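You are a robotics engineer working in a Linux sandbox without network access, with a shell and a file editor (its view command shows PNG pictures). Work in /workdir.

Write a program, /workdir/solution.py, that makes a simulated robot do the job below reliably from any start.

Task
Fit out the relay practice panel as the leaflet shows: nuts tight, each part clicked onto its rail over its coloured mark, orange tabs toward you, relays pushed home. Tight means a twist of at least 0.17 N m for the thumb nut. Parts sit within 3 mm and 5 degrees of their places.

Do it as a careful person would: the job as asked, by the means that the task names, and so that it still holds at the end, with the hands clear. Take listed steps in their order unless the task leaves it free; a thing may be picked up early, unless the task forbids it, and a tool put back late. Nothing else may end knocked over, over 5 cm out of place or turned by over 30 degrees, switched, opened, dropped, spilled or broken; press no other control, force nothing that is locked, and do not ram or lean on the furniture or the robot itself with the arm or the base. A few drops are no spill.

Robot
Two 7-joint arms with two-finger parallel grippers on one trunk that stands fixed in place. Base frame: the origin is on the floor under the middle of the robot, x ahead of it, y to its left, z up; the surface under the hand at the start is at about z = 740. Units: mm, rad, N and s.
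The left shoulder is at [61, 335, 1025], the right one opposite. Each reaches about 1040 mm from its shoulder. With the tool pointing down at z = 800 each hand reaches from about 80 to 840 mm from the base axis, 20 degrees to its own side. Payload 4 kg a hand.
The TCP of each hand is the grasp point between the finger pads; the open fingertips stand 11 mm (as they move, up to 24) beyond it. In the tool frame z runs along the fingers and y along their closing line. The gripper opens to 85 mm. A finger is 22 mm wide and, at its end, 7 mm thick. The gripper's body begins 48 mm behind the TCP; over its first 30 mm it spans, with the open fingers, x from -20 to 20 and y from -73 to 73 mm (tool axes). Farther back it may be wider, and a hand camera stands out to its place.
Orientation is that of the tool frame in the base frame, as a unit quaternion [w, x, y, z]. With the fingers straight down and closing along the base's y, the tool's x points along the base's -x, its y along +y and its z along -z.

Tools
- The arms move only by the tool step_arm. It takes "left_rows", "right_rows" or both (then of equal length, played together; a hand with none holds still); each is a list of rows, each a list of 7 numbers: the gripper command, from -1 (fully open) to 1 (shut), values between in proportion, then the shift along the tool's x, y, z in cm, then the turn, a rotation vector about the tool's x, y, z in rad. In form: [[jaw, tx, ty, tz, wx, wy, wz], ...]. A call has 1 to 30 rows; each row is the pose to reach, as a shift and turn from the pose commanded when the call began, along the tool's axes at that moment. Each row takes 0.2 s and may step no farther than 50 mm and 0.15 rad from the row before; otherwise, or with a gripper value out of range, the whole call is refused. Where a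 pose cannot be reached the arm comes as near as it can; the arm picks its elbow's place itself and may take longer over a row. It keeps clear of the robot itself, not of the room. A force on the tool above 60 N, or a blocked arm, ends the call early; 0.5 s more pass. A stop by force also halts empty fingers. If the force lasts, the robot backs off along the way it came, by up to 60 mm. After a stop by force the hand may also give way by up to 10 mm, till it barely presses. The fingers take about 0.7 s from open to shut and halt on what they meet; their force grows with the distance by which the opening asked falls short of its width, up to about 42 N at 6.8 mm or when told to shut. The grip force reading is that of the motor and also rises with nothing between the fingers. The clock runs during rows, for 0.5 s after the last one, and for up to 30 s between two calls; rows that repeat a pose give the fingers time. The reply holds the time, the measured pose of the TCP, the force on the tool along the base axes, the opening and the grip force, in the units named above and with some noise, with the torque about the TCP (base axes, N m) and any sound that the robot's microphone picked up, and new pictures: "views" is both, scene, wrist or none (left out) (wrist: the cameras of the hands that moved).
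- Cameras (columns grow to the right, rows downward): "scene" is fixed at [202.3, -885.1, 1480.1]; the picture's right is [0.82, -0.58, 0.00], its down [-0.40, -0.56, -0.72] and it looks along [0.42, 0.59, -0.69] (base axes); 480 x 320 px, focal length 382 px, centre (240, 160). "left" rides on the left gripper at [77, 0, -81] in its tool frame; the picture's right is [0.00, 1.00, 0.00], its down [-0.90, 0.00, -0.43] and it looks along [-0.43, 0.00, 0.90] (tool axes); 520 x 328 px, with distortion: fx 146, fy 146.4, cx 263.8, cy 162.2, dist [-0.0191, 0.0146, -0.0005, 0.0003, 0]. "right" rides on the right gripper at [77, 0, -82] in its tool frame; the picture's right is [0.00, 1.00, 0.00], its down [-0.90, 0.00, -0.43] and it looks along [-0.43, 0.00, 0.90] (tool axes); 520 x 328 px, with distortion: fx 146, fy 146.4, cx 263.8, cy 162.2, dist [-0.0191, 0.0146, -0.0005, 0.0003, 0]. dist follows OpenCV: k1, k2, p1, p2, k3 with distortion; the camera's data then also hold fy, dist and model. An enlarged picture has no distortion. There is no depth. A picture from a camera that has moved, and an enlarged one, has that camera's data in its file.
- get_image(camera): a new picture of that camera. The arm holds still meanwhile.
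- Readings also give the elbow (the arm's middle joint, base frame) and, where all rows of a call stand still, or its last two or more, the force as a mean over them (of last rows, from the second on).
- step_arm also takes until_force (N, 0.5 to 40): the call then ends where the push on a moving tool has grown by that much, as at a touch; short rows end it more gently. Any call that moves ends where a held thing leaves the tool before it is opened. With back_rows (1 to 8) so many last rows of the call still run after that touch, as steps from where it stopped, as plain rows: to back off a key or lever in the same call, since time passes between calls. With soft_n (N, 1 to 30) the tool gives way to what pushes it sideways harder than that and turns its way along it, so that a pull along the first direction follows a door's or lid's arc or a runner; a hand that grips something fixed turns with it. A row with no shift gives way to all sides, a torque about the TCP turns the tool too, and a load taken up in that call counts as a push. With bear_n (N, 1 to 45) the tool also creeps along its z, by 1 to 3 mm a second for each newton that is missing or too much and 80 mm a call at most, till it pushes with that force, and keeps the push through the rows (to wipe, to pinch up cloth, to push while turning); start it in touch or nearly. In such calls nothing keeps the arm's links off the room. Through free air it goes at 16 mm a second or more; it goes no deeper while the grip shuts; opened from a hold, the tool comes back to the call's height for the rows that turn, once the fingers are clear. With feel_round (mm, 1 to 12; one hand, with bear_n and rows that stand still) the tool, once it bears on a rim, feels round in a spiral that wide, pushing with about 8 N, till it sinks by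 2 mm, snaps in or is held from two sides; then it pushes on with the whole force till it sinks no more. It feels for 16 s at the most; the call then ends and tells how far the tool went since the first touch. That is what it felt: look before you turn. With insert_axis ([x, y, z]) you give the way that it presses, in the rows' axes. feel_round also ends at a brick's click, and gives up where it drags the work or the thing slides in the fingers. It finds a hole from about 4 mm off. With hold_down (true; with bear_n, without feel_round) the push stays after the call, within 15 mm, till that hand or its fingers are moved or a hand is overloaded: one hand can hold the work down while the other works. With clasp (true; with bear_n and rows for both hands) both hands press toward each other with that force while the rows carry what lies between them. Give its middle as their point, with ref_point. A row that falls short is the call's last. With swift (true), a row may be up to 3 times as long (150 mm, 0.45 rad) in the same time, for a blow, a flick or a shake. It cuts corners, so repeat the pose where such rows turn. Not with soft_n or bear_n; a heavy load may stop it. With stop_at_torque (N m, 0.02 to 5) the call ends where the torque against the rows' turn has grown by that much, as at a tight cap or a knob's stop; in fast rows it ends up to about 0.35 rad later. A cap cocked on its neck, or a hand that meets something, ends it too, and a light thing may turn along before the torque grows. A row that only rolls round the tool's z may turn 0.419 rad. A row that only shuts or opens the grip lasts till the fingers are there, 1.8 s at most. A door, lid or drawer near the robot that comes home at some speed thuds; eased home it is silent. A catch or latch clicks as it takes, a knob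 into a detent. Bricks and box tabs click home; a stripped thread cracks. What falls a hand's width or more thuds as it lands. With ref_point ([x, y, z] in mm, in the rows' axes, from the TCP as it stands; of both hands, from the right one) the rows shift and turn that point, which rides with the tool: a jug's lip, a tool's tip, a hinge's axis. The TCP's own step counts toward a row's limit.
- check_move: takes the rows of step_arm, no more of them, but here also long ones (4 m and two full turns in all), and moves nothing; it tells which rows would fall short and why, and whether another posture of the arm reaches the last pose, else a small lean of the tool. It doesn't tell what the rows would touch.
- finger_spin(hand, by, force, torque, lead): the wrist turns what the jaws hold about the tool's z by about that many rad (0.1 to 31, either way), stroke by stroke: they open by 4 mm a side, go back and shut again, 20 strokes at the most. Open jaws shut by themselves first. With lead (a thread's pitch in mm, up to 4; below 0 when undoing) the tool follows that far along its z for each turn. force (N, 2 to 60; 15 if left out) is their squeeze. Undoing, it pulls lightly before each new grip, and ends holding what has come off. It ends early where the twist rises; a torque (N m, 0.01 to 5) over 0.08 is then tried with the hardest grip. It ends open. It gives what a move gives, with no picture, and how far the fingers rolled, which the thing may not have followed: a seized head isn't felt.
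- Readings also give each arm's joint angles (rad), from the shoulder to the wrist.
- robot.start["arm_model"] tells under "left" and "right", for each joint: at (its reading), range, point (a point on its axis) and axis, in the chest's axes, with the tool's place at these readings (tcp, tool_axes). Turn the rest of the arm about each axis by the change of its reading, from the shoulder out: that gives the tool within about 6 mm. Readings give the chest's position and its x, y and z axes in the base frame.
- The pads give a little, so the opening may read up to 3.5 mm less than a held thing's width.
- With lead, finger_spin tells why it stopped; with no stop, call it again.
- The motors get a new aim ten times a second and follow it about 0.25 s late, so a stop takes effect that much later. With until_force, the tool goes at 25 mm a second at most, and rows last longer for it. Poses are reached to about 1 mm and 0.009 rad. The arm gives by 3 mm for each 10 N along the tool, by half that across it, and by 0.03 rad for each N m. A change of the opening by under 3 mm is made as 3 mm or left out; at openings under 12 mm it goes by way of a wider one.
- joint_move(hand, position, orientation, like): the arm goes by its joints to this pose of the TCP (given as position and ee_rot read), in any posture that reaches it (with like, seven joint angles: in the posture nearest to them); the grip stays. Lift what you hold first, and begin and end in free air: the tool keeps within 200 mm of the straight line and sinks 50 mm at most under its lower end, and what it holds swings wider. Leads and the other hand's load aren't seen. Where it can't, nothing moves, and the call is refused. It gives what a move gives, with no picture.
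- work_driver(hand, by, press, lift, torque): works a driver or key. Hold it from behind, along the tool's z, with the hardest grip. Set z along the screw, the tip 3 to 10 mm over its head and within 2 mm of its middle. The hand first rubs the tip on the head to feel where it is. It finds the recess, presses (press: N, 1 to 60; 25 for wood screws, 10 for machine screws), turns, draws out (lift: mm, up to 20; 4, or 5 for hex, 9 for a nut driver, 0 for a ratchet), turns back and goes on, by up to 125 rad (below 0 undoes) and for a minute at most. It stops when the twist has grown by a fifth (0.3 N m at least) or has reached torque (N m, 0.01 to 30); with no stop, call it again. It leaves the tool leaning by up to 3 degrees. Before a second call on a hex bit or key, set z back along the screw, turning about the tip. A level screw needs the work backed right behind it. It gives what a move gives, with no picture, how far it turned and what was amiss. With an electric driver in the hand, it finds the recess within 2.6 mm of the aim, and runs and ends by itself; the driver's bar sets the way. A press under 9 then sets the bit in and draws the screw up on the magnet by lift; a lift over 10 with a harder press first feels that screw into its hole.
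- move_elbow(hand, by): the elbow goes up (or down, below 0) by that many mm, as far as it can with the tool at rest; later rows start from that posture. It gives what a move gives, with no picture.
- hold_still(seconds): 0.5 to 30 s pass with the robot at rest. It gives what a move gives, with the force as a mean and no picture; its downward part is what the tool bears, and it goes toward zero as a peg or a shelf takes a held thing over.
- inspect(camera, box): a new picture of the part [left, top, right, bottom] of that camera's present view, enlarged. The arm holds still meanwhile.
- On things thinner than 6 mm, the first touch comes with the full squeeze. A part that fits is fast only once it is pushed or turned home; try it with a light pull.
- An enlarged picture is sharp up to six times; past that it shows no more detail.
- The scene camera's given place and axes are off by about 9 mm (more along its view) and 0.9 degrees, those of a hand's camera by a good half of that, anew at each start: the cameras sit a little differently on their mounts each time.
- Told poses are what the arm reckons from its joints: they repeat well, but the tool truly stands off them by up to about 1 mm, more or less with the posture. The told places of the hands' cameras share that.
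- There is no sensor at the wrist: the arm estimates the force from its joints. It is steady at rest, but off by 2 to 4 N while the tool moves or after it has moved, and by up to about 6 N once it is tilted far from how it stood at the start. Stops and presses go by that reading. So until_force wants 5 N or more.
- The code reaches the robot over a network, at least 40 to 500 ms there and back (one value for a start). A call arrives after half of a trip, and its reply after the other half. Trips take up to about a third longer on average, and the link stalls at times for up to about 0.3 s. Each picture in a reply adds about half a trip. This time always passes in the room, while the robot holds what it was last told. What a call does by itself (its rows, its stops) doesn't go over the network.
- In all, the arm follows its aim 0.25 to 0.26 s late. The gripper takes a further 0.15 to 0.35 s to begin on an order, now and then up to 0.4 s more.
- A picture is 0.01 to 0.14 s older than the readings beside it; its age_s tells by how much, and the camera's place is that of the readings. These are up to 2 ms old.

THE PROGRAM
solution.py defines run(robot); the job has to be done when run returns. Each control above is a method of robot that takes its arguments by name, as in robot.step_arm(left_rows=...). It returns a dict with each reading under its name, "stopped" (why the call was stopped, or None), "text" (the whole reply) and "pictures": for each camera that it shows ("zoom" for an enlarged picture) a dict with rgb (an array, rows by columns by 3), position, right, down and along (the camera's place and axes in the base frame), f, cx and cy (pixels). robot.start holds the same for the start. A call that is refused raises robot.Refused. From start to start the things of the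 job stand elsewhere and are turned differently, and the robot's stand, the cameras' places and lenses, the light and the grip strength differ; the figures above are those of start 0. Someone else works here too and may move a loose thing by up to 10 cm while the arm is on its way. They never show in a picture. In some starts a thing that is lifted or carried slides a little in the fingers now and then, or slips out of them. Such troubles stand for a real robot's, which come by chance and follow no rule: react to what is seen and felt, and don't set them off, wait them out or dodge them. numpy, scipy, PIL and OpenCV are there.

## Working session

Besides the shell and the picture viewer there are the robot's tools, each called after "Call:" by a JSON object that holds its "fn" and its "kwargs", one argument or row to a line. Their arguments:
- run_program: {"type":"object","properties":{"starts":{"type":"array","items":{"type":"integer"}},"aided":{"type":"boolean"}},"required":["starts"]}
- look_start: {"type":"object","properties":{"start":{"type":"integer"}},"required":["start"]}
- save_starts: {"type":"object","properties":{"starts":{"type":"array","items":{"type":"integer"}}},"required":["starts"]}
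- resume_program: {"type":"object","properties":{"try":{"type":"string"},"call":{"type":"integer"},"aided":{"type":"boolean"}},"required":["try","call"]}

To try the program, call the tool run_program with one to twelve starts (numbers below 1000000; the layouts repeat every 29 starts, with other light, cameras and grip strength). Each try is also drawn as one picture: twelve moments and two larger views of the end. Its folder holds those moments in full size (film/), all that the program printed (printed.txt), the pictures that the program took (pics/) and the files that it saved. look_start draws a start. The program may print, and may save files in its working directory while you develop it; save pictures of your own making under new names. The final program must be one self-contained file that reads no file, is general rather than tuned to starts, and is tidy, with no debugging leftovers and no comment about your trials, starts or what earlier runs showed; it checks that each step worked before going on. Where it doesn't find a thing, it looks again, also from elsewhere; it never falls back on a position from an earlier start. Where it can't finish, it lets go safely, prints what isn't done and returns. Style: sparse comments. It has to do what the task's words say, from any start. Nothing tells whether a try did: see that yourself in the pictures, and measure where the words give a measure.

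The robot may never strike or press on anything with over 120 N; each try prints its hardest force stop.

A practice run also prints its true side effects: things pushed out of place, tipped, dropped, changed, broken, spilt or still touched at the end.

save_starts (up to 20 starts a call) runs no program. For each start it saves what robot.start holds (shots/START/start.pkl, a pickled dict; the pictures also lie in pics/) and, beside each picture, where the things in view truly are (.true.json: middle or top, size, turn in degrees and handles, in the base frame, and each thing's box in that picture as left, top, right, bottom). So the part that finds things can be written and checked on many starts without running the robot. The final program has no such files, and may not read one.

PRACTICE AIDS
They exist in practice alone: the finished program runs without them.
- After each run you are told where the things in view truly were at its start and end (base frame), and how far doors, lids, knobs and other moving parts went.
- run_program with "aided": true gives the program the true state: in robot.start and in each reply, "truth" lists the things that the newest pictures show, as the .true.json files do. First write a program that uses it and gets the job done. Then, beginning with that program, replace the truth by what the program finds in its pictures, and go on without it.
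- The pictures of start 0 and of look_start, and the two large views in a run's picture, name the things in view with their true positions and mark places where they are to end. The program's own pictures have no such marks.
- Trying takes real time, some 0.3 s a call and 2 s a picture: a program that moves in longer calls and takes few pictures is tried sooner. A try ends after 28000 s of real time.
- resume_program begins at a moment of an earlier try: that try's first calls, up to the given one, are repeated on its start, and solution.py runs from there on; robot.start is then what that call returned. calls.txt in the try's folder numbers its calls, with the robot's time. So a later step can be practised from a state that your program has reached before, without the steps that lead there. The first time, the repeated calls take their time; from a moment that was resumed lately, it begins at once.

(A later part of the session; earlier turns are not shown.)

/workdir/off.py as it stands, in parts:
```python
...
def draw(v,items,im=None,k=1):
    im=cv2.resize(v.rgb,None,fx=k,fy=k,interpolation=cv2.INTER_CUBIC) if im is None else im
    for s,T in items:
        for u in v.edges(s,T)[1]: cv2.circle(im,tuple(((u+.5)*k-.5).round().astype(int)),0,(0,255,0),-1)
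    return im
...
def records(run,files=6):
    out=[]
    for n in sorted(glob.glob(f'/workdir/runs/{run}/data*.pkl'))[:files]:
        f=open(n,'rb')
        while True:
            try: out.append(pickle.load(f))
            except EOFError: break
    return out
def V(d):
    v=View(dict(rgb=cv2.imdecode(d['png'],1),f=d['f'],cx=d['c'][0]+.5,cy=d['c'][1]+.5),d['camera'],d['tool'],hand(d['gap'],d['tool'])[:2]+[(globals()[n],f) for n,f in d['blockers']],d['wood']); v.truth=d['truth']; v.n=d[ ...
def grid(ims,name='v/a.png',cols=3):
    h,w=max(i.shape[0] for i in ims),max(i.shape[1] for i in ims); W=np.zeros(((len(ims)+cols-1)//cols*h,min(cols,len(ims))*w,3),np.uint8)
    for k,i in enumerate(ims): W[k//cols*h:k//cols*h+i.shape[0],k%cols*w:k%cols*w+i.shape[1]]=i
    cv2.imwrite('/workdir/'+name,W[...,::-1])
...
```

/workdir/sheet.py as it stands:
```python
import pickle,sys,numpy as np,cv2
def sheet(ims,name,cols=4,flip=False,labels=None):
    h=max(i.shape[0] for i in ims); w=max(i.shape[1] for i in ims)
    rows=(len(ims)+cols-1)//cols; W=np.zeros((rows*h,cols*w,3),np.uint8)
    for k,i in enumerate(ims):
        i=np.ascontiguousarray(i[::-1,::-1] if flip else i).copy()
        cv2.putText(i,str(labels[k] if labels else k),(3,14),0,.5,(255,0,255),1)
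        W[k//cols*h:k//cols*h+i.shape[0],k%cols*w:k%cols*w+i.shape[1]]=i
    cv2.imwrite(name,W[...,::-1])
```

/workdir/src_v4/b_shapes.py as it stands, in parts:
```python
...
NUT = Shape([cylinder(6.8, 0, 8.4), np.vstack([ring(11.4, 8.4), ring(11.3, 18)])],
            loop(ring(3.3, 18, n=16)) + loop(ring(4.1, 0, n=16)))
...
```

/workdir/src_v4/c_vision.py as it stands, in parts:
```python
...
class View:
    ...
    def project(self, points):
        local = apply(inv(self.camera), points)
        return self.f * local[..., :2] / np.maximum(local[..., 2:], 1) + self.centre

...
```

```bash
cd /workdir && cat off.py; cat src/d_kinds.py
```

```text
import pickle,time,glob,sys
exec(''.join(open(f).read() for f in sorted(glob.glob('/workdir/src/[a-h]_*.py'))))
from sheet import sheet
np.set_printoptions(precision=2,suppress=True,linewidth=200)
def load(d): return View(d['picture'],d['camera'],d['tool'],hand(d.get('gap',85),d['tool'])[:2])
def draw(v,items,im=None,k=1):
    im=cv2.resize(v.rgb,None,fx=k,fy=k,interpolation=cv2.INTER_CUBIC) if im is None else im
    for s,T in items:
        for u in v.edges(s,T)[1]: cv2.circle(im,tuple(((u+.5)*k-.5).round().astype(int)),0,(0,255,0),-1)
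    return im
import json
def pic(run,n,E,name='left',s=0,gap=85):
    f=glob.glob(f'/workdir/runs/{run}/pics/{n:03d}_zoom.json')[0]; p=json.load(open(f)); p['rgb']=cv2.imread(f[:-4]+'png')[...,::-1].copy()
    st=pickle.load(open(f'/workdir/shots/{s}/start.pkl','rb'))
    class R: start=st
    a=Arm(R,name); told=told_pose(p); tool=told@inv(a.mount)
    return View(p,told@E,tool,hand(gap,tool)[:2])
def ortho(v,T,o,a,b,ha,hb,k=6,grid=5):
    A=np.arange(-ha*k,ha*k+1)/k; B=np.arange(hb*k,-hb*k-1,-1)/k
    im=sample(v.rgb,v.project(apply(T,np.array(o,float)+A[None,:,None]*np.array(a)+B[:,None,None]*np.array(b)))).copy()
    for i in np.nonzero(A%grid==0)[0]:
        for j in np.nonzero(B%grid==0)[0]: cv2.circle(im,(int(i),int(j)),1,(255,0,255) if A[i]==0 or B[j]==0 else (0,255,0),-1)
    return im
def survey(s):
    cal=pickle.load(open(f'runs/cal{s}.pkl','rb')); D=pickle.load(open(f'runs/008_start{s}/data.pkl','rb')); vs=[]
    for n,d in D['survey']:
        v=load(d); v.camera=v.camera@cal[n]; v.arm=n; vs.append(v)
    return vs,cal['left_plate'],D['truth']
def prep(vs):
    for n in ('left','right'):
        my=[v for v in vs if v.arm==n]; w=wood_tint(my[1::3])
        for v in my: v.wood=w
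NAME={k:n for n,k in KINDS.items()}
def records(run,files=6):
    out=[]
    for n in sorted(glob.glob(f'/workdir/runs/{run}/data*.pkl'))[:files]:
        f=open(n,'rb')
        while True:
            try: out.append(pickle.load(f))
            except EOFError: break
    return out
def V(d):
    v=View(dict(rgb=cv2.imdecode(d['png'],1),f=d['f'],cx=d['c'][0]+.5,cy=d['c'][1]+.5),d['camera'],d['tool'],hand(d['gap'],d['tool'])[:2]+[(globals()[n],f) for n,f in d['blockers']],d['wood']); v.truth=d['truth']; v.n=d['n']; v.gap=d['gap']; return v
def grid(ims,name='v/a.png',cols=3):
    h,w=max(i.shape[0] for i in ims),max(i.shape[1] for i in ims); W=np.zeros(((len(ims)+cols-1)//cols*h,min(cols,len(ims))*w,3),np.uint8)
    for k,i in enumerate(ims): W[k//cols*h:k//cols*h+i.shape[0],k%cols*w:k%cols*w+i.shape[1]]=i
    cv2.imwrite('/workdir/'+name,W[...,::-1])
def bench(run):
    d=[d for t,d in records(run) if t=='bench'][0]
    class R: start=d['start']
    b=(globals().get('Fitter') or globals().get('Planner') or Bench)(R); b.plate=d['plate']; b.top=d['top']; b.fixtures=[(globals()[n],f) for n,f in d['fixtures']]; b.loose=[]
    for n,f,v,l in d['loose']: t=Thing(KINDS[n],f,l); t.votes=v; b.loose.append(t)
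    for a,(e,w) in zip(b.arms,d['arms']): a.mount_error=e; a.wood=w; a.tool=a.aim=a.home; a.joints=a.chain.solve(a.home)
    b.truth=d['start'].get('truth'); return b
cv2.setNumThreads(1)


# ---------------------------------------------------------------- kinds of parts

UPRIGHT, ON_SIDE, ON_END, OVERTURNED = np.eye(4), turn(y=PI / 2), turn(x=PI / 2), turn(y=PI)
HALF_TURN = [np.eye(4), turn(z=PI)]
TILTS = (0, 0.25, -0.25, 0.5, -0.5, 0.75, -0.75)


@dataclasses.dataclass(eq=False)
class Grip:
    tool: np.ndarray
    width: float
    cost: float


def pinch(closing, approach, tip, width, cost=0.0, corner=11):
    """Tool poses in a part's frame, both ways round and tilted, with the fingers' corners no deeper than tip."""
    grips = []
    for flip, tilt in itertools.product(HALF_TURN, TILTS):
        straight = pose(tip - 6 * approach, np.c_[np.cross(closing, approach), closing, approach]) @ flip
        deeper = (6 - corner * abs(np.sin(tilt))) / np.cos(tilt)
        grips.append(Grip(straight @ turn(y=tilt) @ shift(z=deeper - finger_reach(width)), width, cost + 4 * abs(tilt)))
    return grips


def side_pinch(closing, across, depth, z, width, cost=0.0):
    return [grip for way in (across, -across) for grip in pinch(closing, way, way * depth + z * Z, width, cost)]


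@functools.lru_cache(None)
def nips(shape):
    """Shallow grips all round a part, for when it lies where its usual grips have no room."""
    if shape is NUT:
        return [grip for way in ring(1, 0, n=12) for grip in pinch(np.cross(way, Z), way, 4 * way + 13.3 * Z, 23, 3)
                + pinch(Z, way, 9 * Z, 18, 4) + pinch(way, -Z, 12 * Z, 23, 2)]
    if shape is RAIL:
        return [grip for x in (-105, -70, 70, 105)
                for grip in pinch(Y, -Z, (x, 0, 3), 35, abs(x) / 20) + pinch(Y, Z, (x, 0, 5), 27, abs(x) / 20)]
    cores = {BLOCK: [(0, slab(6, 25, FOOT, 42)), (1, slab(6, 25, 0, 33.8))],
             BREAKER: [(0, slab(8.75, 40, FOOT, 49.6)), (0, slab(8.75, 22.3, 49.6, 67.8)),
                       (1, slab(8.75, 22.3, 59, 67.8)), (2, box(-8.75, 8.75, 5, 6, FOOT, 67.8))],
             EARTH_BAR: [(0, slab(7.9, 28.2, FOOT, 25.3)), (1, slab(7.9, 28.2, 0, 25.3))]}
    for base, half in ((NARROW_BASE, 11.25), (WIDE_BASE, 14.6)):
        cores[base] = [(0, slab(half, 33, FOOT, 26.8)), (2, slab(half, 6, FOOT, SOCKET))]
    half_x, half_y, top = shape.corners.max(0)
    relay = [(0, shape.solids[0]), (1, shape.solids[0]), (2, slab(half_x, half_y, -PIN_LENGTH, top))]
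    grips = []
    for axis, core in cores.get(shape, relay):
        middle, size, closing = core.mean(0), np.ptp(core, axis=0), np.eye(3)[axis]
        for way in (sign * np.roll(closing, k) for k in (1, 2) for sign in (1, -1)):
            across = np.cross(way, closing)
            for side in (0, -1, 1):
                tip = middle + way * (7.5 - size / 2) + side * across * np.maximum(size / 2 - 2, 0)
                grips += pinch(closing, way, tip, size[axis], 3 + abs(side) + axis)
    return grips


def patch_cue(points, weights, bias):
    """Evidence from -1 to 1 that some points of a part have a telling tint."""
    def cue(shape, frame, view):
        seen = points[view.shows_on(shape, frame, points)]
        if not len(seen):
            return 0.0
        tints = tint(sample(view.rgb, view.project(apply(frame, seen)))) - view.wood
        return np.clip(tints @ weights + bias, -1, 1).sum() / (len(seen) + 1)
    return cue


def pin_cue(shape, frame, view):
    """Evidence from -1 to 1 that a relay's uneven pin rows run as its pose says."""
    def faintest_pin(x, rows, zs):
        ys = np.arange(-1, 1.1, 0.25)[:, None, None] + rows[:, None] + (-1.1, 0, 1.1)
        tints = tint(sample(view.rgb, view.project(apply(frame, spots([x], ys.ravel(), zs))))) * (2, 2, 1)
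        ridges = (-0.5, 1, -0.5) @ tints.reshape(*ys.shape, len(zs), 3).mean(3)
        return max(0, (ridges * unit(ridges.sum(1, keepdims=True))).sum(2).min(1).max())

    evidence = 0.0
    for x in (-PIN_X, PIN_X):
        zs = np.arange(0.75 - PIN_LENGTH, -1, 0.5)
        zs = zs[view.shows_on(shape, frame, spots([x], [0], zs))]
        if len(zs) > 2:
            right, mirrored = faintest_pin(x, PIN_ROWS, zs), faintest_pin(x, -PIN_ROWS, zs)
            evidence += 0.5 * (right - mirrored) / (right + mirrored + 0.03)
    return evidence


def spots(xs, ys, zs):
    return np.array(list(itertools.product(xs, ys, zs)), float)


DARK = (0, 0, -2.5), -1.6
TAB_CUE = patch_cue(np.vstack([spots((-3.5, 3.5), (-38.5, -40.5), (1.2, 3.6)), spots((-2, 2), (-42,), (1.2, 3.6)),
                               spots((-5, 5), (-38.5, -39.5, -40.5), (2.4,))]), (2, -2, 0), -1.1)


class Kind:
    """twins: turns that leave a part the same; guises: turns that only its cues tell apart."""

    def __init__(self, shape, colour, spread, rests, grips, twins=HALF_TURN[:1], guises=HALF_TURN[:1], cues=()):
        self.shape, self.colour, self.colour_spread = shape, np.array(colour), np.array(spread)
        self.rests, self.tumbles = rests
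        self.grips, self.twins, self.guises, self.cues = grips, twins, guises, cues


def block_kind(colour, spread):
    grips = (pinch(Y, -Z, (6.5, 0, 22.5), 50) + pinch(Y, -Z, (-6.5, 0, 22.5), 50) + side_pinch(Y, X, 4, 7.5, 50)
             + side_pinch(Z, X, 4, 26.8, 38.2, 1) + side_pinch(X, Y, -10, 8, 12, 1) + pinch(X, Z, 20 * Z, 12, 1))
    return Kind(BLOCK, colour, spread, ([ON_SIDE, UPRIGHT], [ON_END, OVERTURNED]), grips, twins=HALF_TURN)


def base_kind(shape, colour, spread):
    width = np.ptp(shape.corners[:, 0])
    grips = (pinch(X, -Z, 13 * Z, width) + pinch(Y, -Z, 18.5 * Z, 52, 1.5) + pinch(X, Z, 20 * Z, width)
             + side_pinch(Y, X, 6, 30.3, 52) + side_pinch(Z, X, 6, 18.25, 21.1, 1))
    return Kind(shape, colour, spread, ([ON_SIDE, UPRIGHT], [OVERTURNED]), grips, guises=HALF_TURN, cues=[TAB_CUE])


def relay_kind(shape, colour, spread, end_cue):
    thick, wide, high = np.ptp(shape.solids[0], axis=0)
    top = shape.corners[:, 2].max()
    grips = (pinch(Y, -Z, 19.5 * Z, wide) + pinch(X, -Z, 19.5 * Z, thick, 1.5) + pinch(Y, Z, 12 * Z, wide)
             + side_pinch(Y, X, 5, 4, wide) + side_pinch(X, Y, 2, 4, thick)
             + side_pinch(Z, X, 7, (top - PIN_LENGTH) / 2, top + PIN_LENGTH, 6))
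    guises = HALF_TURN + [shift(z=high) @ turn(x=PI), shift(z=high) @ turn(y=PI)]
    rests = [rest @ guise for rest in (ON_SIDE, ON_END) for guise in HALF_TURN], [OVERTURNED, UPRIGHT]
    return Kind(shape, colour, spread, rests, grips, guises=guises, cues=[end_cue, pin_cue])


KINDS = {
    "rail": Kind(RAIL, (-0.1, 0.15, -0.3), (0.2, 0.3, 2), ([UPRIGHT], [OVERTURNED]),
                 [grip for x in (0, -35, 35) for grip in pinch(Y, -Z, (x, 0, 1), 35, abs(x) / 25)]
                 + pinch(Y, Z, (35, 0, 5), 27, 1) + pinch(Y, Z, (35, 0, 12), 35), twins=HALF_TURN),
    "thumb nut": Kind(NUT, (0.15, -0.6, -0.65), (0.2, 0.35, 0.9), ([UPRIGHT, OVERTURNED], [ON_SIDE]),
                      [grip for way in ring(1, 0, n=12)[:6] for grip in pinch(way, -Z, 8.5 * Z, 23, corner=3)
                       + pinch(way, Z, 5.5 * Z, 14)] + side_pinch(Y, X, 4, -5.5, 14),
                      twins=[turn(z=a) for a in np.arange(4) * PI / 2]),
    "circuit breaker": Kind(BREAKER, (-0.12, 0.2, 0.1), (0.12, 0.15, 0.45), ([UPRIGHT, ON_SIDE], []),
                            pinch(X, -Z, 42 * Z, 17.5) + pinch(Y, -Z, 53 * Z, 44.6, 1.5) + side_pinch(Y, X, 6, 63, 44.6),
                            guises=HALF_TURN, cues=[patch_cue(spots((-4, 0, 4), (14, 16), (67.8,)), (3, 0, 0), -0.7),
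                                                    patch_cue(spots((-5.8, 0, 5.8), (-13, -11), (73, 76.5)), *DARK)]),
    "earth bar": Kind(EARTH_BAR, (-0.82, -0.39, -0.25), (0.45, 0.3, 0.6), ([ON_SIDE, UPRIGHT], []),
                      pinch(X, -Z, 13 * Z, 16) + pinch(Y, -Z, 13 * Z, 56, 1.5) + side_pinch(Y, X, 5.5, 13, 56)
                      + side_pinch(Z, X, 5.5, 22.7, 30, 1), twins=HALF_TURN),
    "red block": block_kind((0.9, 0.13, -0.9), (0.5, 0.3, 0.8)),
    "grey block": block_kind((-0.15, 0.24, -0.17), (0.12, 0.15, 0.5)),
    "blue block": block_kind((-0.63, 0.75, -0.45), (0.35, 0.35, 0.6)),
    "narrow black base": base_kind(NARROW_BASE, (-0.06, 0.11, -1.3), (0.15, 0.2, 0.5)),
    "blue base": base_kind(NARROW_BASE, (-0.58, 0.72, -0.48), (0.35, 0.35, 0.6)),
    "wide black base": base_kind(WIDE_BASE, (-0.06, 0.11, -1.3), (0.15, 0.2, 0.5)),
    "grey base": base_kind(WIDE_BASE, (-0.13, 0.22, -0.3), (0.15, 0.2, 0.35)),
    "clear relay": relay_kind(CLEAR_RELAY, (-0.04, 0.09, -0.48), (0.15, 0.2, 0.6), patch_cue(
        np.vstack([spots((-10.3, 0, 10.3), (-11, -3, 2.5, 11), (0, 3)), spots((-5, 5), (-13.25, 13.25), (3,))]), *DARK)),
    "amber relay": relay_kind(AMBER_RELAY, (0.3, -0.55, -0.62), (0.2, 0.35, 0.6),
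                              patch_cue(spots((-9, -2, 2, 9), (-11, -3, 2.5, 11), (0,)), (-2, 2, -1), -0.2)),
    "timer": relay_kind(TIMER, (-0.085, 0.075, 0.25), (0.1, 0.15, 0.4), patch_cue(
        np.vstack([spots((-8.2, -4, 0, 4, 8.2), (-4,), (48, 50.6)), spots((0,), (-12.2, 4.2), (48,))]), *DARK)),
}
CHANNEL_KIND = Kind(CHANNEL, (0.3, 0.35, -0.35), (0.2, 0.2, 0.6), ([UPRIGHT], []), [])

Step = collections.namedtuple("Step", "name kind seat")
ON_RAIL = STRIP + 7.5 - FOOT
SOCKET_Y = -47.3
RELAYS = {"narrow black base": "clear relay", "blue base": "clear relay",
          "wide black base": "amber relay", "grey base": "timer"}
STEPS = [Step(name, KINDS[name], shift(*place)) for name, *place in
         [("rail", 0, y, STRIP) for y in (RAIL_Y, -RAIL_Y)]
         + [("thumb nut", *stud, STRIP + 1) for stud in STUDS]
         + [(name, *mark[:2], ON_RAIL) for name, marks in MARKS.items() for mark in marks]
         + [(name, MARKS[base][0][0], SOCKET_Y, ON_RAIL + SOCKET) for base, name in RELAYS.items()]]


class Thing:
    """A part, where it is, and what the pictures so far say for each of its guises."""

    def __init__(self, kind, frame, likeness=0.0, views=()):
        self.kind, self.shape, self.frame = kind, kind.shape, frame
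        self.likeness, self.views = likeness, views
        self.votes = np.zeros(len(kind.guises))
        self.refused = self.in_doubt = False
        self.moves = 0

    @property
    def body(self):
        return self.shape, self.frame

    @property
    def middle(self):
        return apply(self.frame, self.shape.middle)

    def orient(self, views):
        """Turns the pose the way round that the cues favour; tells whether that changed it."""
        for view, cue in itertools.product(views, self.kind.cues):
            self.votes += view.scale(self.middle) * np.array([cue(self.shape, self.frame @ guise, view)
                                                              for guise in self.kind.guises])
        best = int(self.votes.argmax())
        self.frame = self.frame @ self.kind.guises[best]
        self.votes = self.votes[np.arange(len(self.votes)) ^ best]
        return best != 0

    def refuse(self):
        """Notes that the part would not go home. A relay is first tried the other way round."""
        self.in_doubt = self.refused or pin_cue not in self.kind.cues
        self.refused = True
        if not self.in_doubt:
            self.votes[1] = self.votes[0] + 30
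```

```bash
cd /workdir && cat src/e_survey.py; grep -n -B1 -A8 "^NUT" src/b_shapes.py
```

```text
# ---------------------------------------------------------------- finding things

CELL = 2.0
MAP_CORNER = np.array([150.0, -860.0])
MAP = MAP_CORNER + CELL * np.dstack(np.mgrid[:460, :860])


def wood_tint(views):
    return np.median(np.vstack([tint(view.rgb[::6, ::6]).reshape(-1, 3) for view in views]), axis=0)


def disc(radius):
    return cv2.getStructuringElement(cv2.MORPH_ELLIPSE, (2 * int(radius / CELL) + 1,) * 2)


def footprint(items, margin=0.0):
    mask = np.zeros(MAP.shape[:2], np.uint8)
    for shape, frame in items:
        for solid in shape.solids:
            cells = (apply(frame, solid)[:, :2] - MAP_CORNER)[:, ::-1] / CELL
            cv2.fillConvexPoly(mask, cv2.convexHull(cells.round().astype(np.int32)), 1)
    return cv2.dilate(mask, disc(margin)) > 0


def depth_in(mask):
    return CELL * cv2.distanceTransform(mask.astype(np.uint8), cv2.DIST_L2, cv2.DIST_MASK_PRECISE)


def clutter_map(views, known=()):
    """For each cell of the table, the share of pictures that show no bare wood there; nan if none shows it."""
    cells = np.dstack([MAP, np.full(MAP.shape[:2], TABLE + 6)])
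    seen, odd = np.zeros((2, *MAP.shape[:2]))
    for view in views:
        hidden = cv2.dilate(sum(view.outline(*blocker) for blocker in view.blockers[:2]), np.ones((25, 25)))
        for body in known:
            hidden |= cv2.dilate(view.outline(*body), np.ones((19, 19) if body[0] is LEAFLET else (7, 7)))
        pixels = np.clip(view.project(cells), -9, 9999)
        shown = view.covers(pixels) & (sample(hidden, pixels) == 0)
        seen += shown
        odd += shown * sample(view.odd, pixels)
    return odd / np.where(seen > 0, seen, np.nan)


def largest_patch(mask):
    labels, count = ndimage.label(mask)
    if not count:
        raise Trouble("the table is not in view")
    return labels == 1 + np.bincount(labels.ravel())[1:].argmax()


def table_top(clutter):
    """The cells of the table: unlike the tiled floor it has long runs of one colour."""
    top = np.ones(clutter.shape, bool)
    for axis, kernel in ((1, (3, 101)), (0, (101, 3))):
        runs = cv2.morphologyEx((clutter < 0.3).astype(np.uint8), cv2.MORPH_OPEN, np.ones(kernel), borderValue=0)
        span = np.nonzero((largest_patch(clutter < 0.3) & (runs > 0)).any(axis))[0]
        index = np.indices(top.shape)[1 - axis]
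        top &= (index >= span[0]) & (index <= span[-1])
    return top


def find_leaflet(mask):
    """The pose of the leaflet's foot: the longest side of the largest patch that faces the robot."""
    patch = largest_patch(cv2.morphologyEx(mask.astype(np.uint8), cv2.MORPH_OPEN, disc(28)))
    hull = ConvexHull(MAP[patch])
    ends = hull.points[hull.simplices]
    outward = hull.equations[(np.linalg.norm(ends[:, 0] - ends[:, 1], axis=1) * -hull.equations[:, 0]).argmax()]
    along = np.array([outward[1], -outward[0]])
    foot = hull.points[hull.points @ outward[:2] + outward[2] > -20] @ along
    middle = along * (foot.min() + foot.max()) / 2 - outward[:2] * outward[2]
    return shift(*middle, TABLE) @ turn(z=np.arctan2(-outward[1], -outward[0]))


def best_views(views, point, radius, count=2):
    """The pictures that show the surroundings of a point most steeply."""
    rim = ring(radius, 0, n=12) + point

    def merit(view):
        return view.shows(rim).mean() + 0.3 * unit(view.camera[:3, 3] - point)[2]

    return sorted((view for view in views if view.shows(point[None])[0]), key=merit, reverse=True)[:count]


def colour_match(kind, colour, slack=1.0):
    return np.exp(-0.5 * np.sum(((colour - kind.colour) / (slack * kind.colour_spread)) ** 2))


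def likeness(kind, frame, views, known=()):
    """How well edges, colour and a bare rim bear out that this thing lies here. Glare only ever brightens."""
    colours, rims = [], []
    for view in views:
        mask = view.outline(kind.shape, frame)
        beyond = cv2.distanceTransform(1 - mask, cv2.DIST_L2, 3) / view.scale(frame[:3, 3])
        rim = (beyond > 5) & (beyond < 10)
        rims.append(0.3 if known else view.odd[rim].sum() / max(rim.sum(), 1))
        colours.append(view.colour(mask))
    darkest = min(colours, key=lambda colour: colour[2])
    return edge_score(kind.shape, frame, views) * (0.3 + 0.7 * colour_match(kind, darkest)) * (1 - 0.5 * np.mean(rims))


def likeliest(things):
    return max(filter(None, things), key=lambda thing: thing.likeness, default=None)


def identify(kinds, place, views, level=TABLE, radius=25):
    """The likeliest thing near a place, or None. The usual ways to lie are tried first."""
    best = None
    for usual in (True, False):
        fits = {}
        for kind in kinds:
            if kind.shape not in fits:
                trials = [frame for rest in (kind.rests if usual else kind.tumbles) for view in views[:2] for frame in
                          match(kind.shape, all_headings(kind.shape, rest, place, level), view, radius)]
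                trials.sort(key=lambda frame: -edge_score(kind.shape, frame, views, 1.5))
                fits[kind.shape] = [fit(kind.shape, frame, views)[0] for frame in trials[:6]]
            best = likeliest([best] + [Thing(kind, f, likeness(kind, f, views), views) for f in fits[kind.shape]])
        if best and best.likeness > 0.42:
            break
    if best and best.likeness > 0.18:
        best.orient(views)
        return best
    return None


def fallen_rails(place, views):
    """Poses for a rail that lies about level, either way up. Its slots repeat, so it is also slid along."""
    steps = [shift(x=x) for x in range(-30, 31, 5)] + [shift(0, y, z) for y in (-4, 0, 4) for z in (-6, 0, 6)]
    for rest in (UPRIGHT, OVERTURNED):
        trials = [frame for level in TABLE + np.arange(4, 45, 8) for view in views[:2]
                  for frame in match(RAIL, all_headings(RAIL, rest, place, level, 120), view, 70, keep=2)]
        trials.sort(key=lambda frame: -edge_score(RAIL, frame, views, 2))
        frame, score = best_of(fit(RAIL, trial, views, (20, 20, 20, 0.05, 0.05, 0.05), reach=4) for trial in trials[:8])
        for _ in range(2):
            frame, score = best_of(fit(RAIL, frame @ step, views, FREE, reach=2.5) for step in steps)
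        if score > 0.5:
            yield frame


def fallen_parts(shape, place, views, count=150):
    """Poses for a small part that may lie in any way at all."""
    slants = [turn(x=np.arccos(1 - 2 * k / count)) @ turn(z=2.4 * k) for k in range(count + 1)]
    slants = [slant @ pose(-shape.middle) for slant in slants if np.ptp(apply(slant, shape.corners)[:, 2]) < 80]
    frames = [frame for slant in slants for frame in all_headings(shape, slant, place, place[2] + lowest([(shape, slant)]))]
    for view in views[:2]:
        for frame in match(shape, frames, view, 14 + shape.radius / 4, keep=16, finest=1.7):
            ray = unit(apply(frame, shape.middle) - view.camera[:3, 3])
            frame = max((pose(d * ray) @ frame for d in range(-20, 21, 4)), key=lambda f: edge_score(shape, f, views, 2))
            for reach in (4, 2.5):
                frame = fit(shape, frame, views, FREE, reach=reach)[0]
            yield frame


def find_tumbled(kind, place, views, known, patch=None):
    """A thing that has fallen on the known things near a place, or None. patch: its pixels in the last picture."""
    shape, things = kind.shape, []
    for frame in fallen_rails(place, views) if shape is RAIL else fallen_parts(shape, place, views):
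        if clearance(shape, frame, known) > -5 and lowest([(shape, frame)]) > TABLE - 3:
            if patch is None:
                merit = likeness(kind, frame, views, known)
            else:
                outline = views[-1].outline(shape, frame)
                merit = edge_score(shape, frame, views) * outline[patch[:, 1], patch[:, 0]].sum() / (outline.sum() + 1)
            things.append(Thing(kind, frame, merit, views))
    best = likeliest(things)
    if best and best.likeness > 0.25:
        best.orient(views)
        return best
    return None


def changed_patches(before, now, shape, frame):
    """The pixels of each patch on a thing that differs between two pictures from one place, the most striking first."""
    pixels = np.dstack(np.indices(now.rgb.shape[:2])[::-1])
    earlier = before.project(now.ground(pixels, frame[2, 3]))
    old, new = (cv2.GaussianBlur(tint(rgb), (0, 0), 1) for rgb in (sample(before.rgb, earlier), now.rgb))
    old += np.median(new - old, axis=(0, 1))
    beyond = new - np.clip(new, cv2.erode(old, None), cv2.dilate(old, None))
    change = np.linalg.norm(beyond * (2, 2, 1), axis=2) * cv2.erode(np.uint8(before.covers(earlier)), np.ones((7, 7)))
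    within = now.outline(shape, frame) | now.outline(shape, shift(z=25) @ frame)
    changed = cv2.GaussianBlur(np.minimum(change, 0.25), (0, 0), 2.5) > 0.08
    labels, count = ndimage.label(changed & (cv2.dilate(within, np.ones((41, 41))) > 0))
    patches = [patch for patch in (labels == k + 1 for k in range(count)) if within[patch].sum() > 120]
    return [pixels[patch] for patch in sorted(patches, key=lambda patch: -(change * within)[patch].sum())]


def locate_patch(pixels, view, others):
    """Where a patch of one picture is, from the level at which the other pictures agree with it."""
    def disagreement(points):
        return sum(abs(tint(sample(other.rgb, other.project(points))) - tints).mean(0) @ (2, 2, 1) for other in others)

    pixels = pixels[::1 + len(pixels) // 2000]
    tints = tint(sample(view.rgb, pixels))
    return min((view.ground(pixels, z) for z in TABLE + np.arange(6, 110, 3)), key=disagreement).mean(0)


def kinds_by_colour(kinds, body, views):
    colours = [view.colour(view.outline(*body)) for view in views]
    return [kind for kind in kinds if max(colour_match(kind, colour, 2) for colour in colours) > 0.3]


def find_bars(choices, count, mask, views):
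    """Up to count long things in a mask. choices: their kinds, each with the level that it may lie on."""
    around = CELL * np.dstack(np.mgrid[-56:57, -56:57])
    bars = [(abs(around @ rotation(a * Z)[:2, :2]) < (110, 13)).all(2) for a in np.arange(0, PI, PI / 24)]
    found, tried = [], np.zeros(mask.shape, bool)
    for _ in range(count + 6):
        rest = (mask & ~footprint([thing.body for thing in found], 17)).astype(np.float32)
        cover = functools.reduce(np.maximum, (cv2.filter2D(rest, -1, bar / bar.sum()) for bar in bars))
        cover = cv2.GaussianBlur(cover, (0, 0), 2) * ~tried
        if len(found) == count or cover.max() < 0.4:
            break
        place = np.r_[MAP[np.unravel_index(cover.argmax(), cover.shape)], TABLE + REST_TOP]
        tried |= np.linalg.norm(MAP - place[:2], axis=2) < 20
        near = best_views(views, place, 120, 3)
        thing = near and likeliest(identify([kind], place, near, level, 45) for kind, level in choices)
        if thing and edge_score(*thing.body, near) > 0.27 and room([thing.body], [t.body for t in found]) > 0:
            for steps in ([shift(y=y) for y in (0, -4, 4, -9, 9)], [shift(x=x) for x in range(-50, 51, 5)]):
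                thing.frame = best_of(fit(thing.shape, thing.frame @ step, near) for step in steps)[0]
            found.append(thing)
    return found


def next_patch(mask):
    """The middle of the leftmost patch that could be a part, as a round body; or None."""
    depth = depth_in(mask)
    peaks = (depth >= 6) & (depth == cv2.dilate(depth, np.ones((25, 25))))
    if not peaks.any():
        return None
    best = MAP[peaks][:, 1].argmax()
    return Shape([cylinder(min(depth[peaks][best], 30), -10, 10)], pitch=8), shift(*MAP[peaks][best], TABLE + 10)


def is_gone(thing, views):
    """Whether the pictures show that a thing no longer lies as it did."""
    views = [view for view in best_views(views, thing.middle, thing.shape.radius)
             if view.shows(apply(thing.frame, thing.shape.skin)).mean() > 0.7]
    if not views or (here := fit(*thing.body, views, reach=2)[1]) > 0.5:
        return False
    trials = match(thing.shape, all_headings(*thing.body, thing.middle, lowest([thing.body])), views[0], 22)
    return here < 0.18 or max(fit(thing.shape, frame, views)[1] for frame in trials) > 1.25 * here + 0.05
182-             + [line for z in (0, 1) for x in range(-75, 76, 25) for line in loop(apply(shift(x, 0, z), SLOT))], pitch=5)
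183:NUT = Shape([cylinder(6.8, 0, 8.4), np.vstack([ring(11.4, 8.4), ring(11.3, 18)])],
184-            loop(ring(3.3, 18, n=16)) + loop(ring(4.1, 0, n=16)))
185-BREAKER = Shape(feet(8.75, 40) + [slab(8.75, 40, FOOT, 49.6), slab(8.75, 22.3, 49.6, 67.8),
186-                                  box(-5.8, 5.8, -15.6, -8.2, 67.8, 76.5)],
187-                loop(rectangle(0, 15, 7.5, 3.2, 67.8)) + screws(4.5, 49.6, [0], 31))
188-EARTH_BAR = Shape(feet(7.9, 28.2) + [slab(7.9, 28.2, FOOT, 25.3), slab(4.5, 25.9, 25.3, 35.7)],
189-                  [line for y in (4.35, 13.05, 21.75) for line in screws(3.6, 35.7, [0], y)])
190-BLOCK = Shape(feet(6, 25) + [prism(6, [(s * y, z) for s in (-1, 1) for y, z in ((25, FOOT), (25, 33.8), (17, 45.9))])])
191-NARROW_BASE = base_shape(11.25)
```

```bash
cd /workdir && export OMP_NUM_THREADS=1 && cat > k1.py <<'EOF'
from off import *
R=records('027_start55')
ims=[]
for t,d in R:
    if t=='identify' and abs(d['place'][0]-588)<10 and abs(d['place'][1]-238)<15:
        vs=[V(x) for x in d['views']]
        if vs[1].n<600: continue
        for v in vs:
            im=draw(v,[(NUT,d['frame'])] if d['frame'] is not None and v is vs[0] else [],k=2)
            c=(v.project(np.array([588,237,751.]))*2).astype(int)
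            x=im[max(c[1]-90,0):c[1]+90,max(c[0]-90,0):c[0]+90].copy(); cv2.putText(x,str(v.n),(2,14),0,.5,(255,0,0)); ims.append(x)
grid(ims,cols=6)
EOF
python3 k1.py
```

```text
(no output)
```

View /workdir/v/a.png

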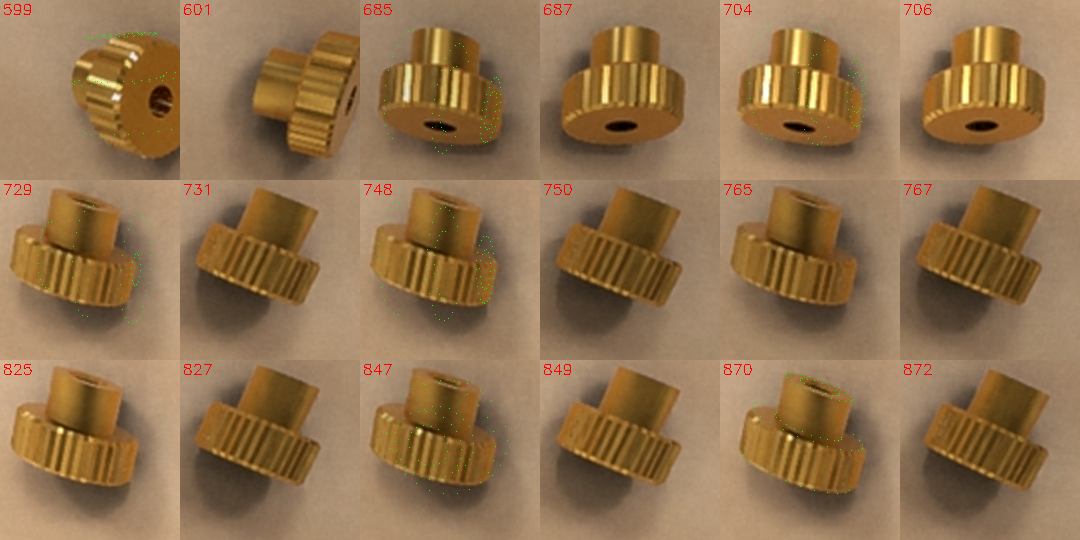

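```bash
cd /workdir && cat src/c_vision.py
```

```text
# ---------------------------------------------------------------- pictures

def sample(image, pixels):
    pixels = np.asarray(pixels, np.float32)
    grid = pixels if pixels.ndim == 3 else pixels[None]
    values = cv2.remap(image, grid, None, cv2.INTER_LINEAR)
    return values if pixels.ndim == 3 else values[0]


def gradients(image):
    smooth = cv2.GaussianBlur(image.astype(np.float32), (0, 0), 0.7)
    return [cv2.Sobel(smooth, cv2.CV_32F, 1 - k, k, scale=1 / 8) for k in (0, 1)]


def tint(rgb):
    """Log red over green, log blue over green, and log green."""
    red, green, blue = np.moveaxis(np.log(np.asarray(rgb, np.float32) + 8), -1, 0)
    return np.stack([red - green, blue - green, green], -1)


def told_pose(picture):
    axes = np.c_[picture["right"], picture["down"], picture["along"]]
    return pose(picture["position"], Rotation.from_matrix(axes).as_matrix())


class View:
    """An enlarged picture, its camera, and the things known to stand in the way."""

    def __init__(self, picture, camera, tool, blockers, wood=0.0):
        self.rgb = picture["rgb"]
        self.f = picture["f"]
        self.centre = np.array([picture["cx"], picture["cy"]]) - 0.5
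        self.size = np.array(self.rgb.shape[1::-1])
        self.camera, self.tool, self.blockers = camera, tool, list(blockers)
        self.wood = wood

    @functools.lru_cache(6)
    def gradients(self):
        return gradients(self.rgb)

    def odd(self):
        """Where the picture shows something other than bare wood."""
        tints = tint(cv2.GaussianBlur(self.rgb, (0, 0), 1.2)) - self.wood
        slope = np.hypot(*(cv2.Sobel(tints[..., 2], -1, 1 - k, k, scale=1 / 8) for k in (0, 1)))
        slope *= min(2.0, self.scale(self.ground(self.size / 2, TABLE)))
        around = cv2.resize(tint(cv2.medianBlur(self.rgb[::8, ::8].copy(), 25)), self.rgb.shape[1::-1]) - self.wood
        pale = ((tints - around) @ np.float32([(-1, 1, 0.6), (-1, 1, 0)]).T > (0.2, 0.09)).all(2)
        odd = (np.hypot(1.3 * tints[..., 0], tints[..., 1]) > 0.17) | (slope > 0.07) | pale
        return cv2.morphologyEx(odd.astype(np.uint8), cv2.MORPH_CLOSE, np.ones((5, 5)))

    def colour(self, mask):
        """The tint within a mask, against that of the table."""
        bare = self.rgb[::4, ::4][self.odd[::4, ::4] == 0]
        table = np.median(tint(bare), axis=0) if len(bare) > 300 else self.wood
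        return np.median(tint(self.rgb[mask > 0]), axis=0) - table if mask.any() else np.zeros(3)

    def carried(self, step):
        """This picture, after the camera and all that it showed have moved by step."""
        view = copy.copy(self)
        view.camera, view.tool = step @ self.camera, step @ self.tool
        view.blockers = [(shape, step @ frame) for shape, frame in self.blockers]
        return view

    def project(self, points):
        local = apply(inv(self.camera), points)
        return self.f * local[..., :2] / np.maximum(local[..., 2:], 1) + self.centre

    def ground(self, pixels, z):
        flat = (np.asarray(pixels, float) - self.centre) / self.f
        rays = flat @ self.camera[:3, :2].T + self.camera[:3, 2]
        return self.camera[:3, 3] + rays * (z - self.camera[2, 3]) / np.minimum(rays[..., 2:], -1e-3)

    def flatten(self, points, z):
        """Where points appear on the level z."""
        eye = self.camera[:3, 3]
        return (eye + (points - eye) * (z - eye[2]) / (points[..., 2:] - eye[2]))[..., :2]

    def covers(self, pixels):
        return ((pixels > 2) & (pixels < self.size - 3)).all(axis=-1)

    def scale(self, point):
        """Pixels for each mm at that point."""
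        return self.f / max(apply(inv(self.camera), point)[2], 20)

    def shows(self, points):
        seen = self.covers(self.project(points))
        for shape, frame in self.blockers:
            back = inv(frame)
            seen[seen] = ~shape.hides(apply(back, self.camera[:3, 3]), apply(back, points[seen]), grow=0.5)
        return seen

    def shows_on(self, shape, frame, points):
        seen = ~shape.hides(apply(inv(frame), self.camera[:3, 3]), points)
        seen[seen] = self.shows(apply(frame, points[seen]))
        return seen

    def edges(self, shape, frame):
        """The visible edge points of a shape: place, pixel and normal in the picture."""
        seen = self.shows_on(shape, frame, shape.points)
        places = apply(frame, shape.points[seen])
        pixels = self.project(places)
        run = unit(self.project(apply(frame, (shape.points + shape.tangents)[seen])) - pixels)
        return places, pixels, run[:, ::-1] * (1, -1)

    def nearest_edges(self, pixels, normals, reach):
        """Distance along each normal to the likeliest edge, and its weight."""
        steps = np.arange(-np.ceil(reach) - 1, np.ceil(reach) + 2)
        probes = pixels[:, None] + steps[:, None] * normals[:, None]
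        gx, gy = (sample(g, probes) for g in self.gradients())
        nx, ny = normals[:, 0, None, None], normals[:, 1, None, None]
        across = np.linalg.norm(gx * nx + gy * ny, axis=2)
        sharp = np.maximum(across - 1.5 * np.linalg.norm(gx * ny - gy * nx, axis=2), 0)[:, 1:-1]
        left, mid, right = across[:, :-2], across[:, 1:-1], across[:, 2:]
        weight = ((mid >= left) & (mid > right)) * sharp ** 2 / (sharp ** 2 + 25)
        where = steps[1:-1] + 0.5 * (left - right) / np.minimum(left + right - 2 * mid, -1e-6)
        best = np.argmax(weight * sharp ** 0.2 * np.exp(-(steps[1:-1] / reach) ** 2), axis=1)
        rows = np.arange(len(pixels))
        return np.clip(where[rows, best], steps[0], steps[-1]), weight[rows, best]

    def outline(self, shape, frame):
        mask = np.zeros(self.rgb.shape[:2], np.uint8)
        for solid in shape.solids:
            corners = apply(frame, solid)
            depths = apply(inv(self.camera), corners)[:, 2] - 5
            cuts = [(a * far - b * near) / (far - near) for a, near in zip(corners, depths) if near <= 0
                    for b, far in zip(corners, depths) if far > 0]
            if depths.max() > 0:
                corners = np.vstack([corners[depths > 0], *cuts])
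                cv2.fillConvexPoly(mask, cv2.convexHull(self.project(corners).round().astype(np.int32)), 1)
        return mask


def edge_score(shape, frame, views, within=0.45):
    """The share of a shape's visible edges that the pictures confirm."""
    votes = []
    for view in views:
        _, pixels, normals = view.edges(shape, frame)
        if len(pixels):
            slack = max(1.0, within * view.scale(frame[:3, 3]))
            miss, weight = view.nearest_edges(pixels, normals, slack)
            votes.extend(weight * np.exp(-(miss / slack) ** 4))
    return np.sum(votes) / max(len(votes), 25)


ON_TABLE = (20, 20, 0.01, 1e-4, 1e-4, 0.5)
NEAR_LEVEL = (20, 20, 1, 0.003, 0.003, 0.2)
FREE = (20, 20, 20, 0.2, 0.2, 0.2)


def best_of(scored):
    return max(scored, key=lambda item: item[1])


def fit(shape, guess, views, spread=ON_TABLE, axes=np.eye(3), reach=3.0):
    """Moves a shape onto the edges in the pictures. spread: how freely it shifts and turns in axes."""
    pivot = pose(apply(guess, shape.middle), axes)
    frame, total = guess, np.zeros(6)
    prior = np.diag(1 / np.square(spread))
    for span in np.geomspace(reach, 0.4, 7):
        rows, misses, weights, limits = [], [], [], []
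        for view in views:
            places, pixels, normals = view.edges(shape, frame)
            if len(places) < 5:
                continue
            limit = max(1.5, span * view.scale(pivot[:3, 3]))
            miss, weight = view.nearest_edges(pixels, normals, limit)
            push = np.stack([((view.project(places + 0.1 * a) - pixels) * normals).sum(1) * 10 for a in axes.T], 1)
            rows.append(np.c_[push, np.cross(apply(inv(pivot), places), push)])
            misses.append(miss)
            weights.append(weight)
            limits.append(np.full(len(miss), limit))
        if not rows:
            return guess, 0.0
        rows, misses, weights, limits = map(np.concatenate, (rows, misses, weights, limits))
        step = np.zeros(6)
        for soft in (1.0, 0.5, 0.35, 0.35):
            weighted = rows.T * weights / (1 + ((misses - rows @ step) / (soft * limits)) ** 2) ** 2
            step = np.linalg.solve(weighted @ rows + prior, weighted @ misses - prior @ total)
        total += step
        frame = pivot @ nudge(total) @ inv(pivot) @ guess
    return frame, edge_score(shape, frame, views)


def fit_in_hand(shape, guess, view):
    """The pose of a part between the pads, where it may have slid. One picture tells small changes of depth poorly."""
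    axes, middle = view.tool[:3, :3], apply(guess, shape.middle)
    ray = unit(middle - view.camera[:3, 3])
    roll = 0.2 if shape is RAIL else 1e-4

    def refit(frame):
        for reach in (1.8, 0.8):
            frame, score = fit(shape, frame, [view], (20, 20, 20, 1e-4, 0.2, roll), axes, reach)
        return frame, score

    best, score = refit(guess)
    if score < 0.72:
        trials = [pose(middle + aside * np.cross(ray, axes[:, 1]) + depth * ray, rotation(pitch * axes[:, 1]))
                  @ pose(-middle) @ guess
                  for aside in range(-10, 11, 2) for depth in (-7, 0, 7) for pitch in (-0.16, -0.08, 0, 0.08, 0.16)]
        trials.sort(key=lambda frame: -edge_score(shape, frame, [view], 1.0))
        slid, slid_score = best_of(map(refit, trials[:5]))
        if slid_score > score + 0.04:
            best, score = slid, slid_score
    kept, kept_score = fit(shape, guess, [view], (20, 20, 0.003, 1e-4, 1e-4, roll), axes, 1.5)
    deeper = (apply(best, shape.middle) - apply(kept, shape.middle)) @ ray
    unsure = shape is CLEAR_RELAY and abs(deeper) < 4 and score < kept_score + 0.2
    return (kept, kept_score) if unsure or score < kept_score + 0.04 else (best, score)


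def edge_field(view, middle, half, cell):
    """Edges seen from above on a grid round middle, as vectors at twice the angle of their normal."""
    steps = (np.arange(4 * half + 2) - 2 * half - 0.5) * cell / 2
    pixels = view.project(middle + np.dstack(np.broadcast_arrays(steps[None], steps[:, None], 0)))
    gx, gy = gradients(sample(view.rgb, pixels))
    field = np.dstack([(gx * gx - gy * gy).sum(2), 2 * (gx * gy).sum(2)])
    field /= np.linalg.norm(field, axis=2, keepdims=True) + 50
    field *= cv2.erode(view.covers(pixels).astype(np.uint8), np.ones((5, 5)))[..., None]
    return cv2.resize(cv2.GaussianBlur(field, (0, 0), 1.6), (2 * half + 1,) * 2, interpolation=cv2.INTER_AREA)


def match(shape, frames, view, radius, keep=3, finest=1.0):
    """Slides each trial pose level by up to radius; returns those that lie best on the edges."""
    middle = apply(frames[0], shape.middle)
    middle[2] = (middle[2] + 2 * apply(frames[0], shape.corners)[:, 2].max()) / 3
    cell = np.clip(shape.radius / 28, finest, 2.7)
    slide, half = int(radius / cell) + 1, int(1.4 * shape.radius / cell) + 3
    field = np.moveaxis(edge_field(view, middle, half + slide, cell), 2, 0).copy()
    windows = np.lib.stride_tricks.sliding_window_view(field, (2 * slide + 1,) * 2, axis=(1, 2))
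    step = 1 + len(shape.points) // 300
    points, tangents = shape.points[::step], shape.tangents[::step]
    found = []
    for frame in frames:
        seen = ~shape.hides(apply(inv(frame), view.camera[:3, 3]), points)
        flat = view.flatten(apply(frame, points[seen]), middle[2])
        run = unit(view.flatten(apply(frame, (points + tangents)[seen]), middle[2]) - flat)
        u, v = np.clip(((flat - middle[:2]) / cell + half).round().astype(int), 0, 2 * half).T
        once = np.unique(u * 1000 + v, return_index=True)[1]
        template = np.array([run[:, 1] ** 2 - run[:, 0] ** 2, -2 * run[:, 0] * run[:, 1]], np.float32)
        _, score, _, place = cv2.minMaxLoc(np.tensordot(template[:, once], windows[:, v[once], u[once]]))
        found.append((score / (len(once) + 1), shift(*(np.array(place) - slide) * cell) @ frame))
    best = []
    for _, frame in sorted(found, key=lambda item: -item[0]):
        if len(best) < keep and all(apart(frame, other)[1] > 0.3 or apart(frame, other)[0] > 12 for other in best):
            best.append(frame)
    return best


def all_headings(shape, rest, place, level, count=0):
    """A shape that rests as given on a level, with its middle over place, turned every way."""
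    middle = apply(rest, shape.middle)
    lying = shift(-middle[0], -middle[1], -apply(rest, shape.corners)[:, 2].min()) @ rest
    count = count or 4 * int(min(20, shape.radius / 3))
    return [shift(place[0], place[1], level) @ turn(z=2 * PI * k / count) @ lying for k in range(count)]


def fit_dots(shape, guess, views, spread):
    """Refines the plate's pose on its perforation; also returns how many holes agree."""
    seen = []
    for view in views:
        scale = view.scale(view.ground(view.size / 2, guess[2, 3]))
        size = 2 * int(1.5 * scale) + 3
        dark = cv2.morphologyEx(view.rgb.astype(np.float32).mean(2), cv2.MORPH_BLACKHAT, np.ones((size, size)))
        dark = cv2.GaussianBlur(dark, (0, 0), max(1.0, 0.55 * scale))
        v, u = np.array(np.nonzero(((dark == cv2.dilate(dark, np.ones((5, 5)))) & (dark > 12))[1:-1, 1:-1])) + 1
        peaks = np.c_[u, v].astype(float)
        for axis, (a, b) in enumerate(((dark[v, u - 1], dark[v, u + 1]), (dark[v - 1, u], dark[v + 1, u]))):
            peaks[:, axis] += 0.5 * (a - b) / np.minimum(a + b - 2 * dark[v, u], -1e-6)
        dots = DOTS[~shape.hides(apply(inv(guess), view.camera[:3, 3]), DOTS + (0, 0, 0.1))]
        dots = dots[view.shows(apply(guess, dots))]
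        if len(peaks) and len(dots):
            seen.append((view, scale, dots, cKDTree(peaks)))
    six, count = np.zeros(6), 0
    for limit in (1.6, 0.7, 0.3):
        pairs = []
        for view, scale, dots, tree in seen:
            gap, index = tree.query(view.project(apply(guess @ nudge(six), dots)))
            pairs.append((view, dots[gap < limit * scale], tree.data[index[gap < limit * scale]]))
        count = sum(len(dots) for _, dots, _ in pairs)
        if count < 12:
            return guess, 0

        def misses(x):
            off = [(view.project(apply(guess @ nudge(x), dots)) - peaks).ravel() for view, dots, peaks in pairs]
            off = np.concatenate(off)
            return np.r_[off / (1 + (off / 0.5) ** 2) ** 0.25, 0.3 * x / spread]

        six = least_squares(misses, six, x_scale=[1, 1, 1, 0.01, 0.01, 0.01]).x
    return guess @ nudge(six), count


def search_plate(shape, view, places, radius):
    trials = [frame @ way for place in places for way in (np.eye(4), turn(z=PI))
              for frame in match(shape, all_headings(PLATE, np.eye(4), place, TABLE), view, radius, keep=2)]
    trials.sort(key=lambda frame: -edge_score(shape, frame, [view], 3))
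    return best_of(fit(shape, frame, [view], (20, 20, 5, 0.01, 0.01, 0.2), reach=5) for frame in trials[:4])


def sight_plate(view, guess):
    """The bare plate's pose as one uncalibrated picture shows it, or None."""
    trials = [guess @ turn(z=a) @ shift(z=z) for a in (-0.03, 0, 0.03) for z in (-8, 0, 8)]
    frame, _ = fit(PLATE, match(PLATE, trials, view, 25)[0], [view], FREE, reach=4)
    frame, holes = fit_dots(PLATE, frame, [view], FREE)
    return frame if holes > 150 and edge_score(PLATE, frame, [view], 0.8) > 0.4 else None


def track_plate(shape, view, guess):
    """The pose of a plate that has hardly turned, or None. The holes repeat, so the edges tell which is which."""
    seen = view.shows_on(shape, guess, shape.points)
    edges = copy.copy(PLATE)
    edges.points, edges.tangents = shape.points[seen], shape.tangents[seen]
    by_edges = best_of(fit(edges, trial, [view], reach=5) for trial in [guess] + match(edges, [guess], view, 110))[0]
    trials = [guess, by_edges] if apart(guess, by_edges)[0] < 7 else [by_edges]
    frame, holes = best_of(fit_dots(shape, trial, [view], NEAR_LEVEL) for trial in trials)
    if holes > 60:
        trials = [frame @ shift(x * DOT_PITCH, y * DOT_PITCH) for x in (0, -1, 1) for y in (0, -1, 1)]
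    else:
        trials = [fit(edges, trial, [view], NEAR_LEVEL, reach=1.5)[0] for trial in trials]
    frame, score = best_of((trial, edge_score(edges, trial, [view], 0.8)) for trial in trials)
    return frame if score > (0.28 if holes > 60 else 0.42) else None


def solve_mount(sightings):
    """The error of a camera's mount and the plate's pose, from (told camera pose, plate pose as seen)."""
    first = sightings[0][1]

    def misses(x):
        return np.concatenate([offset(first @ nudge(x[6:]), camera @ nudge(x[:6]) @ inv(camera) @ plate)
                               * (1, 1, 1, 200, 200, 200) for camera, plate in sightings]
                              + [x[:6] * (0.015, 0.015, 0.015, 8, 8, 8)])

    result = least_squares(misses, np.zeros(12), loss="soft_l1", f_scale=0.3)
    return nudge(result.x[:6]), first @ nudge(result.x[6:]), abs(result.fun[:-6]).max()
```

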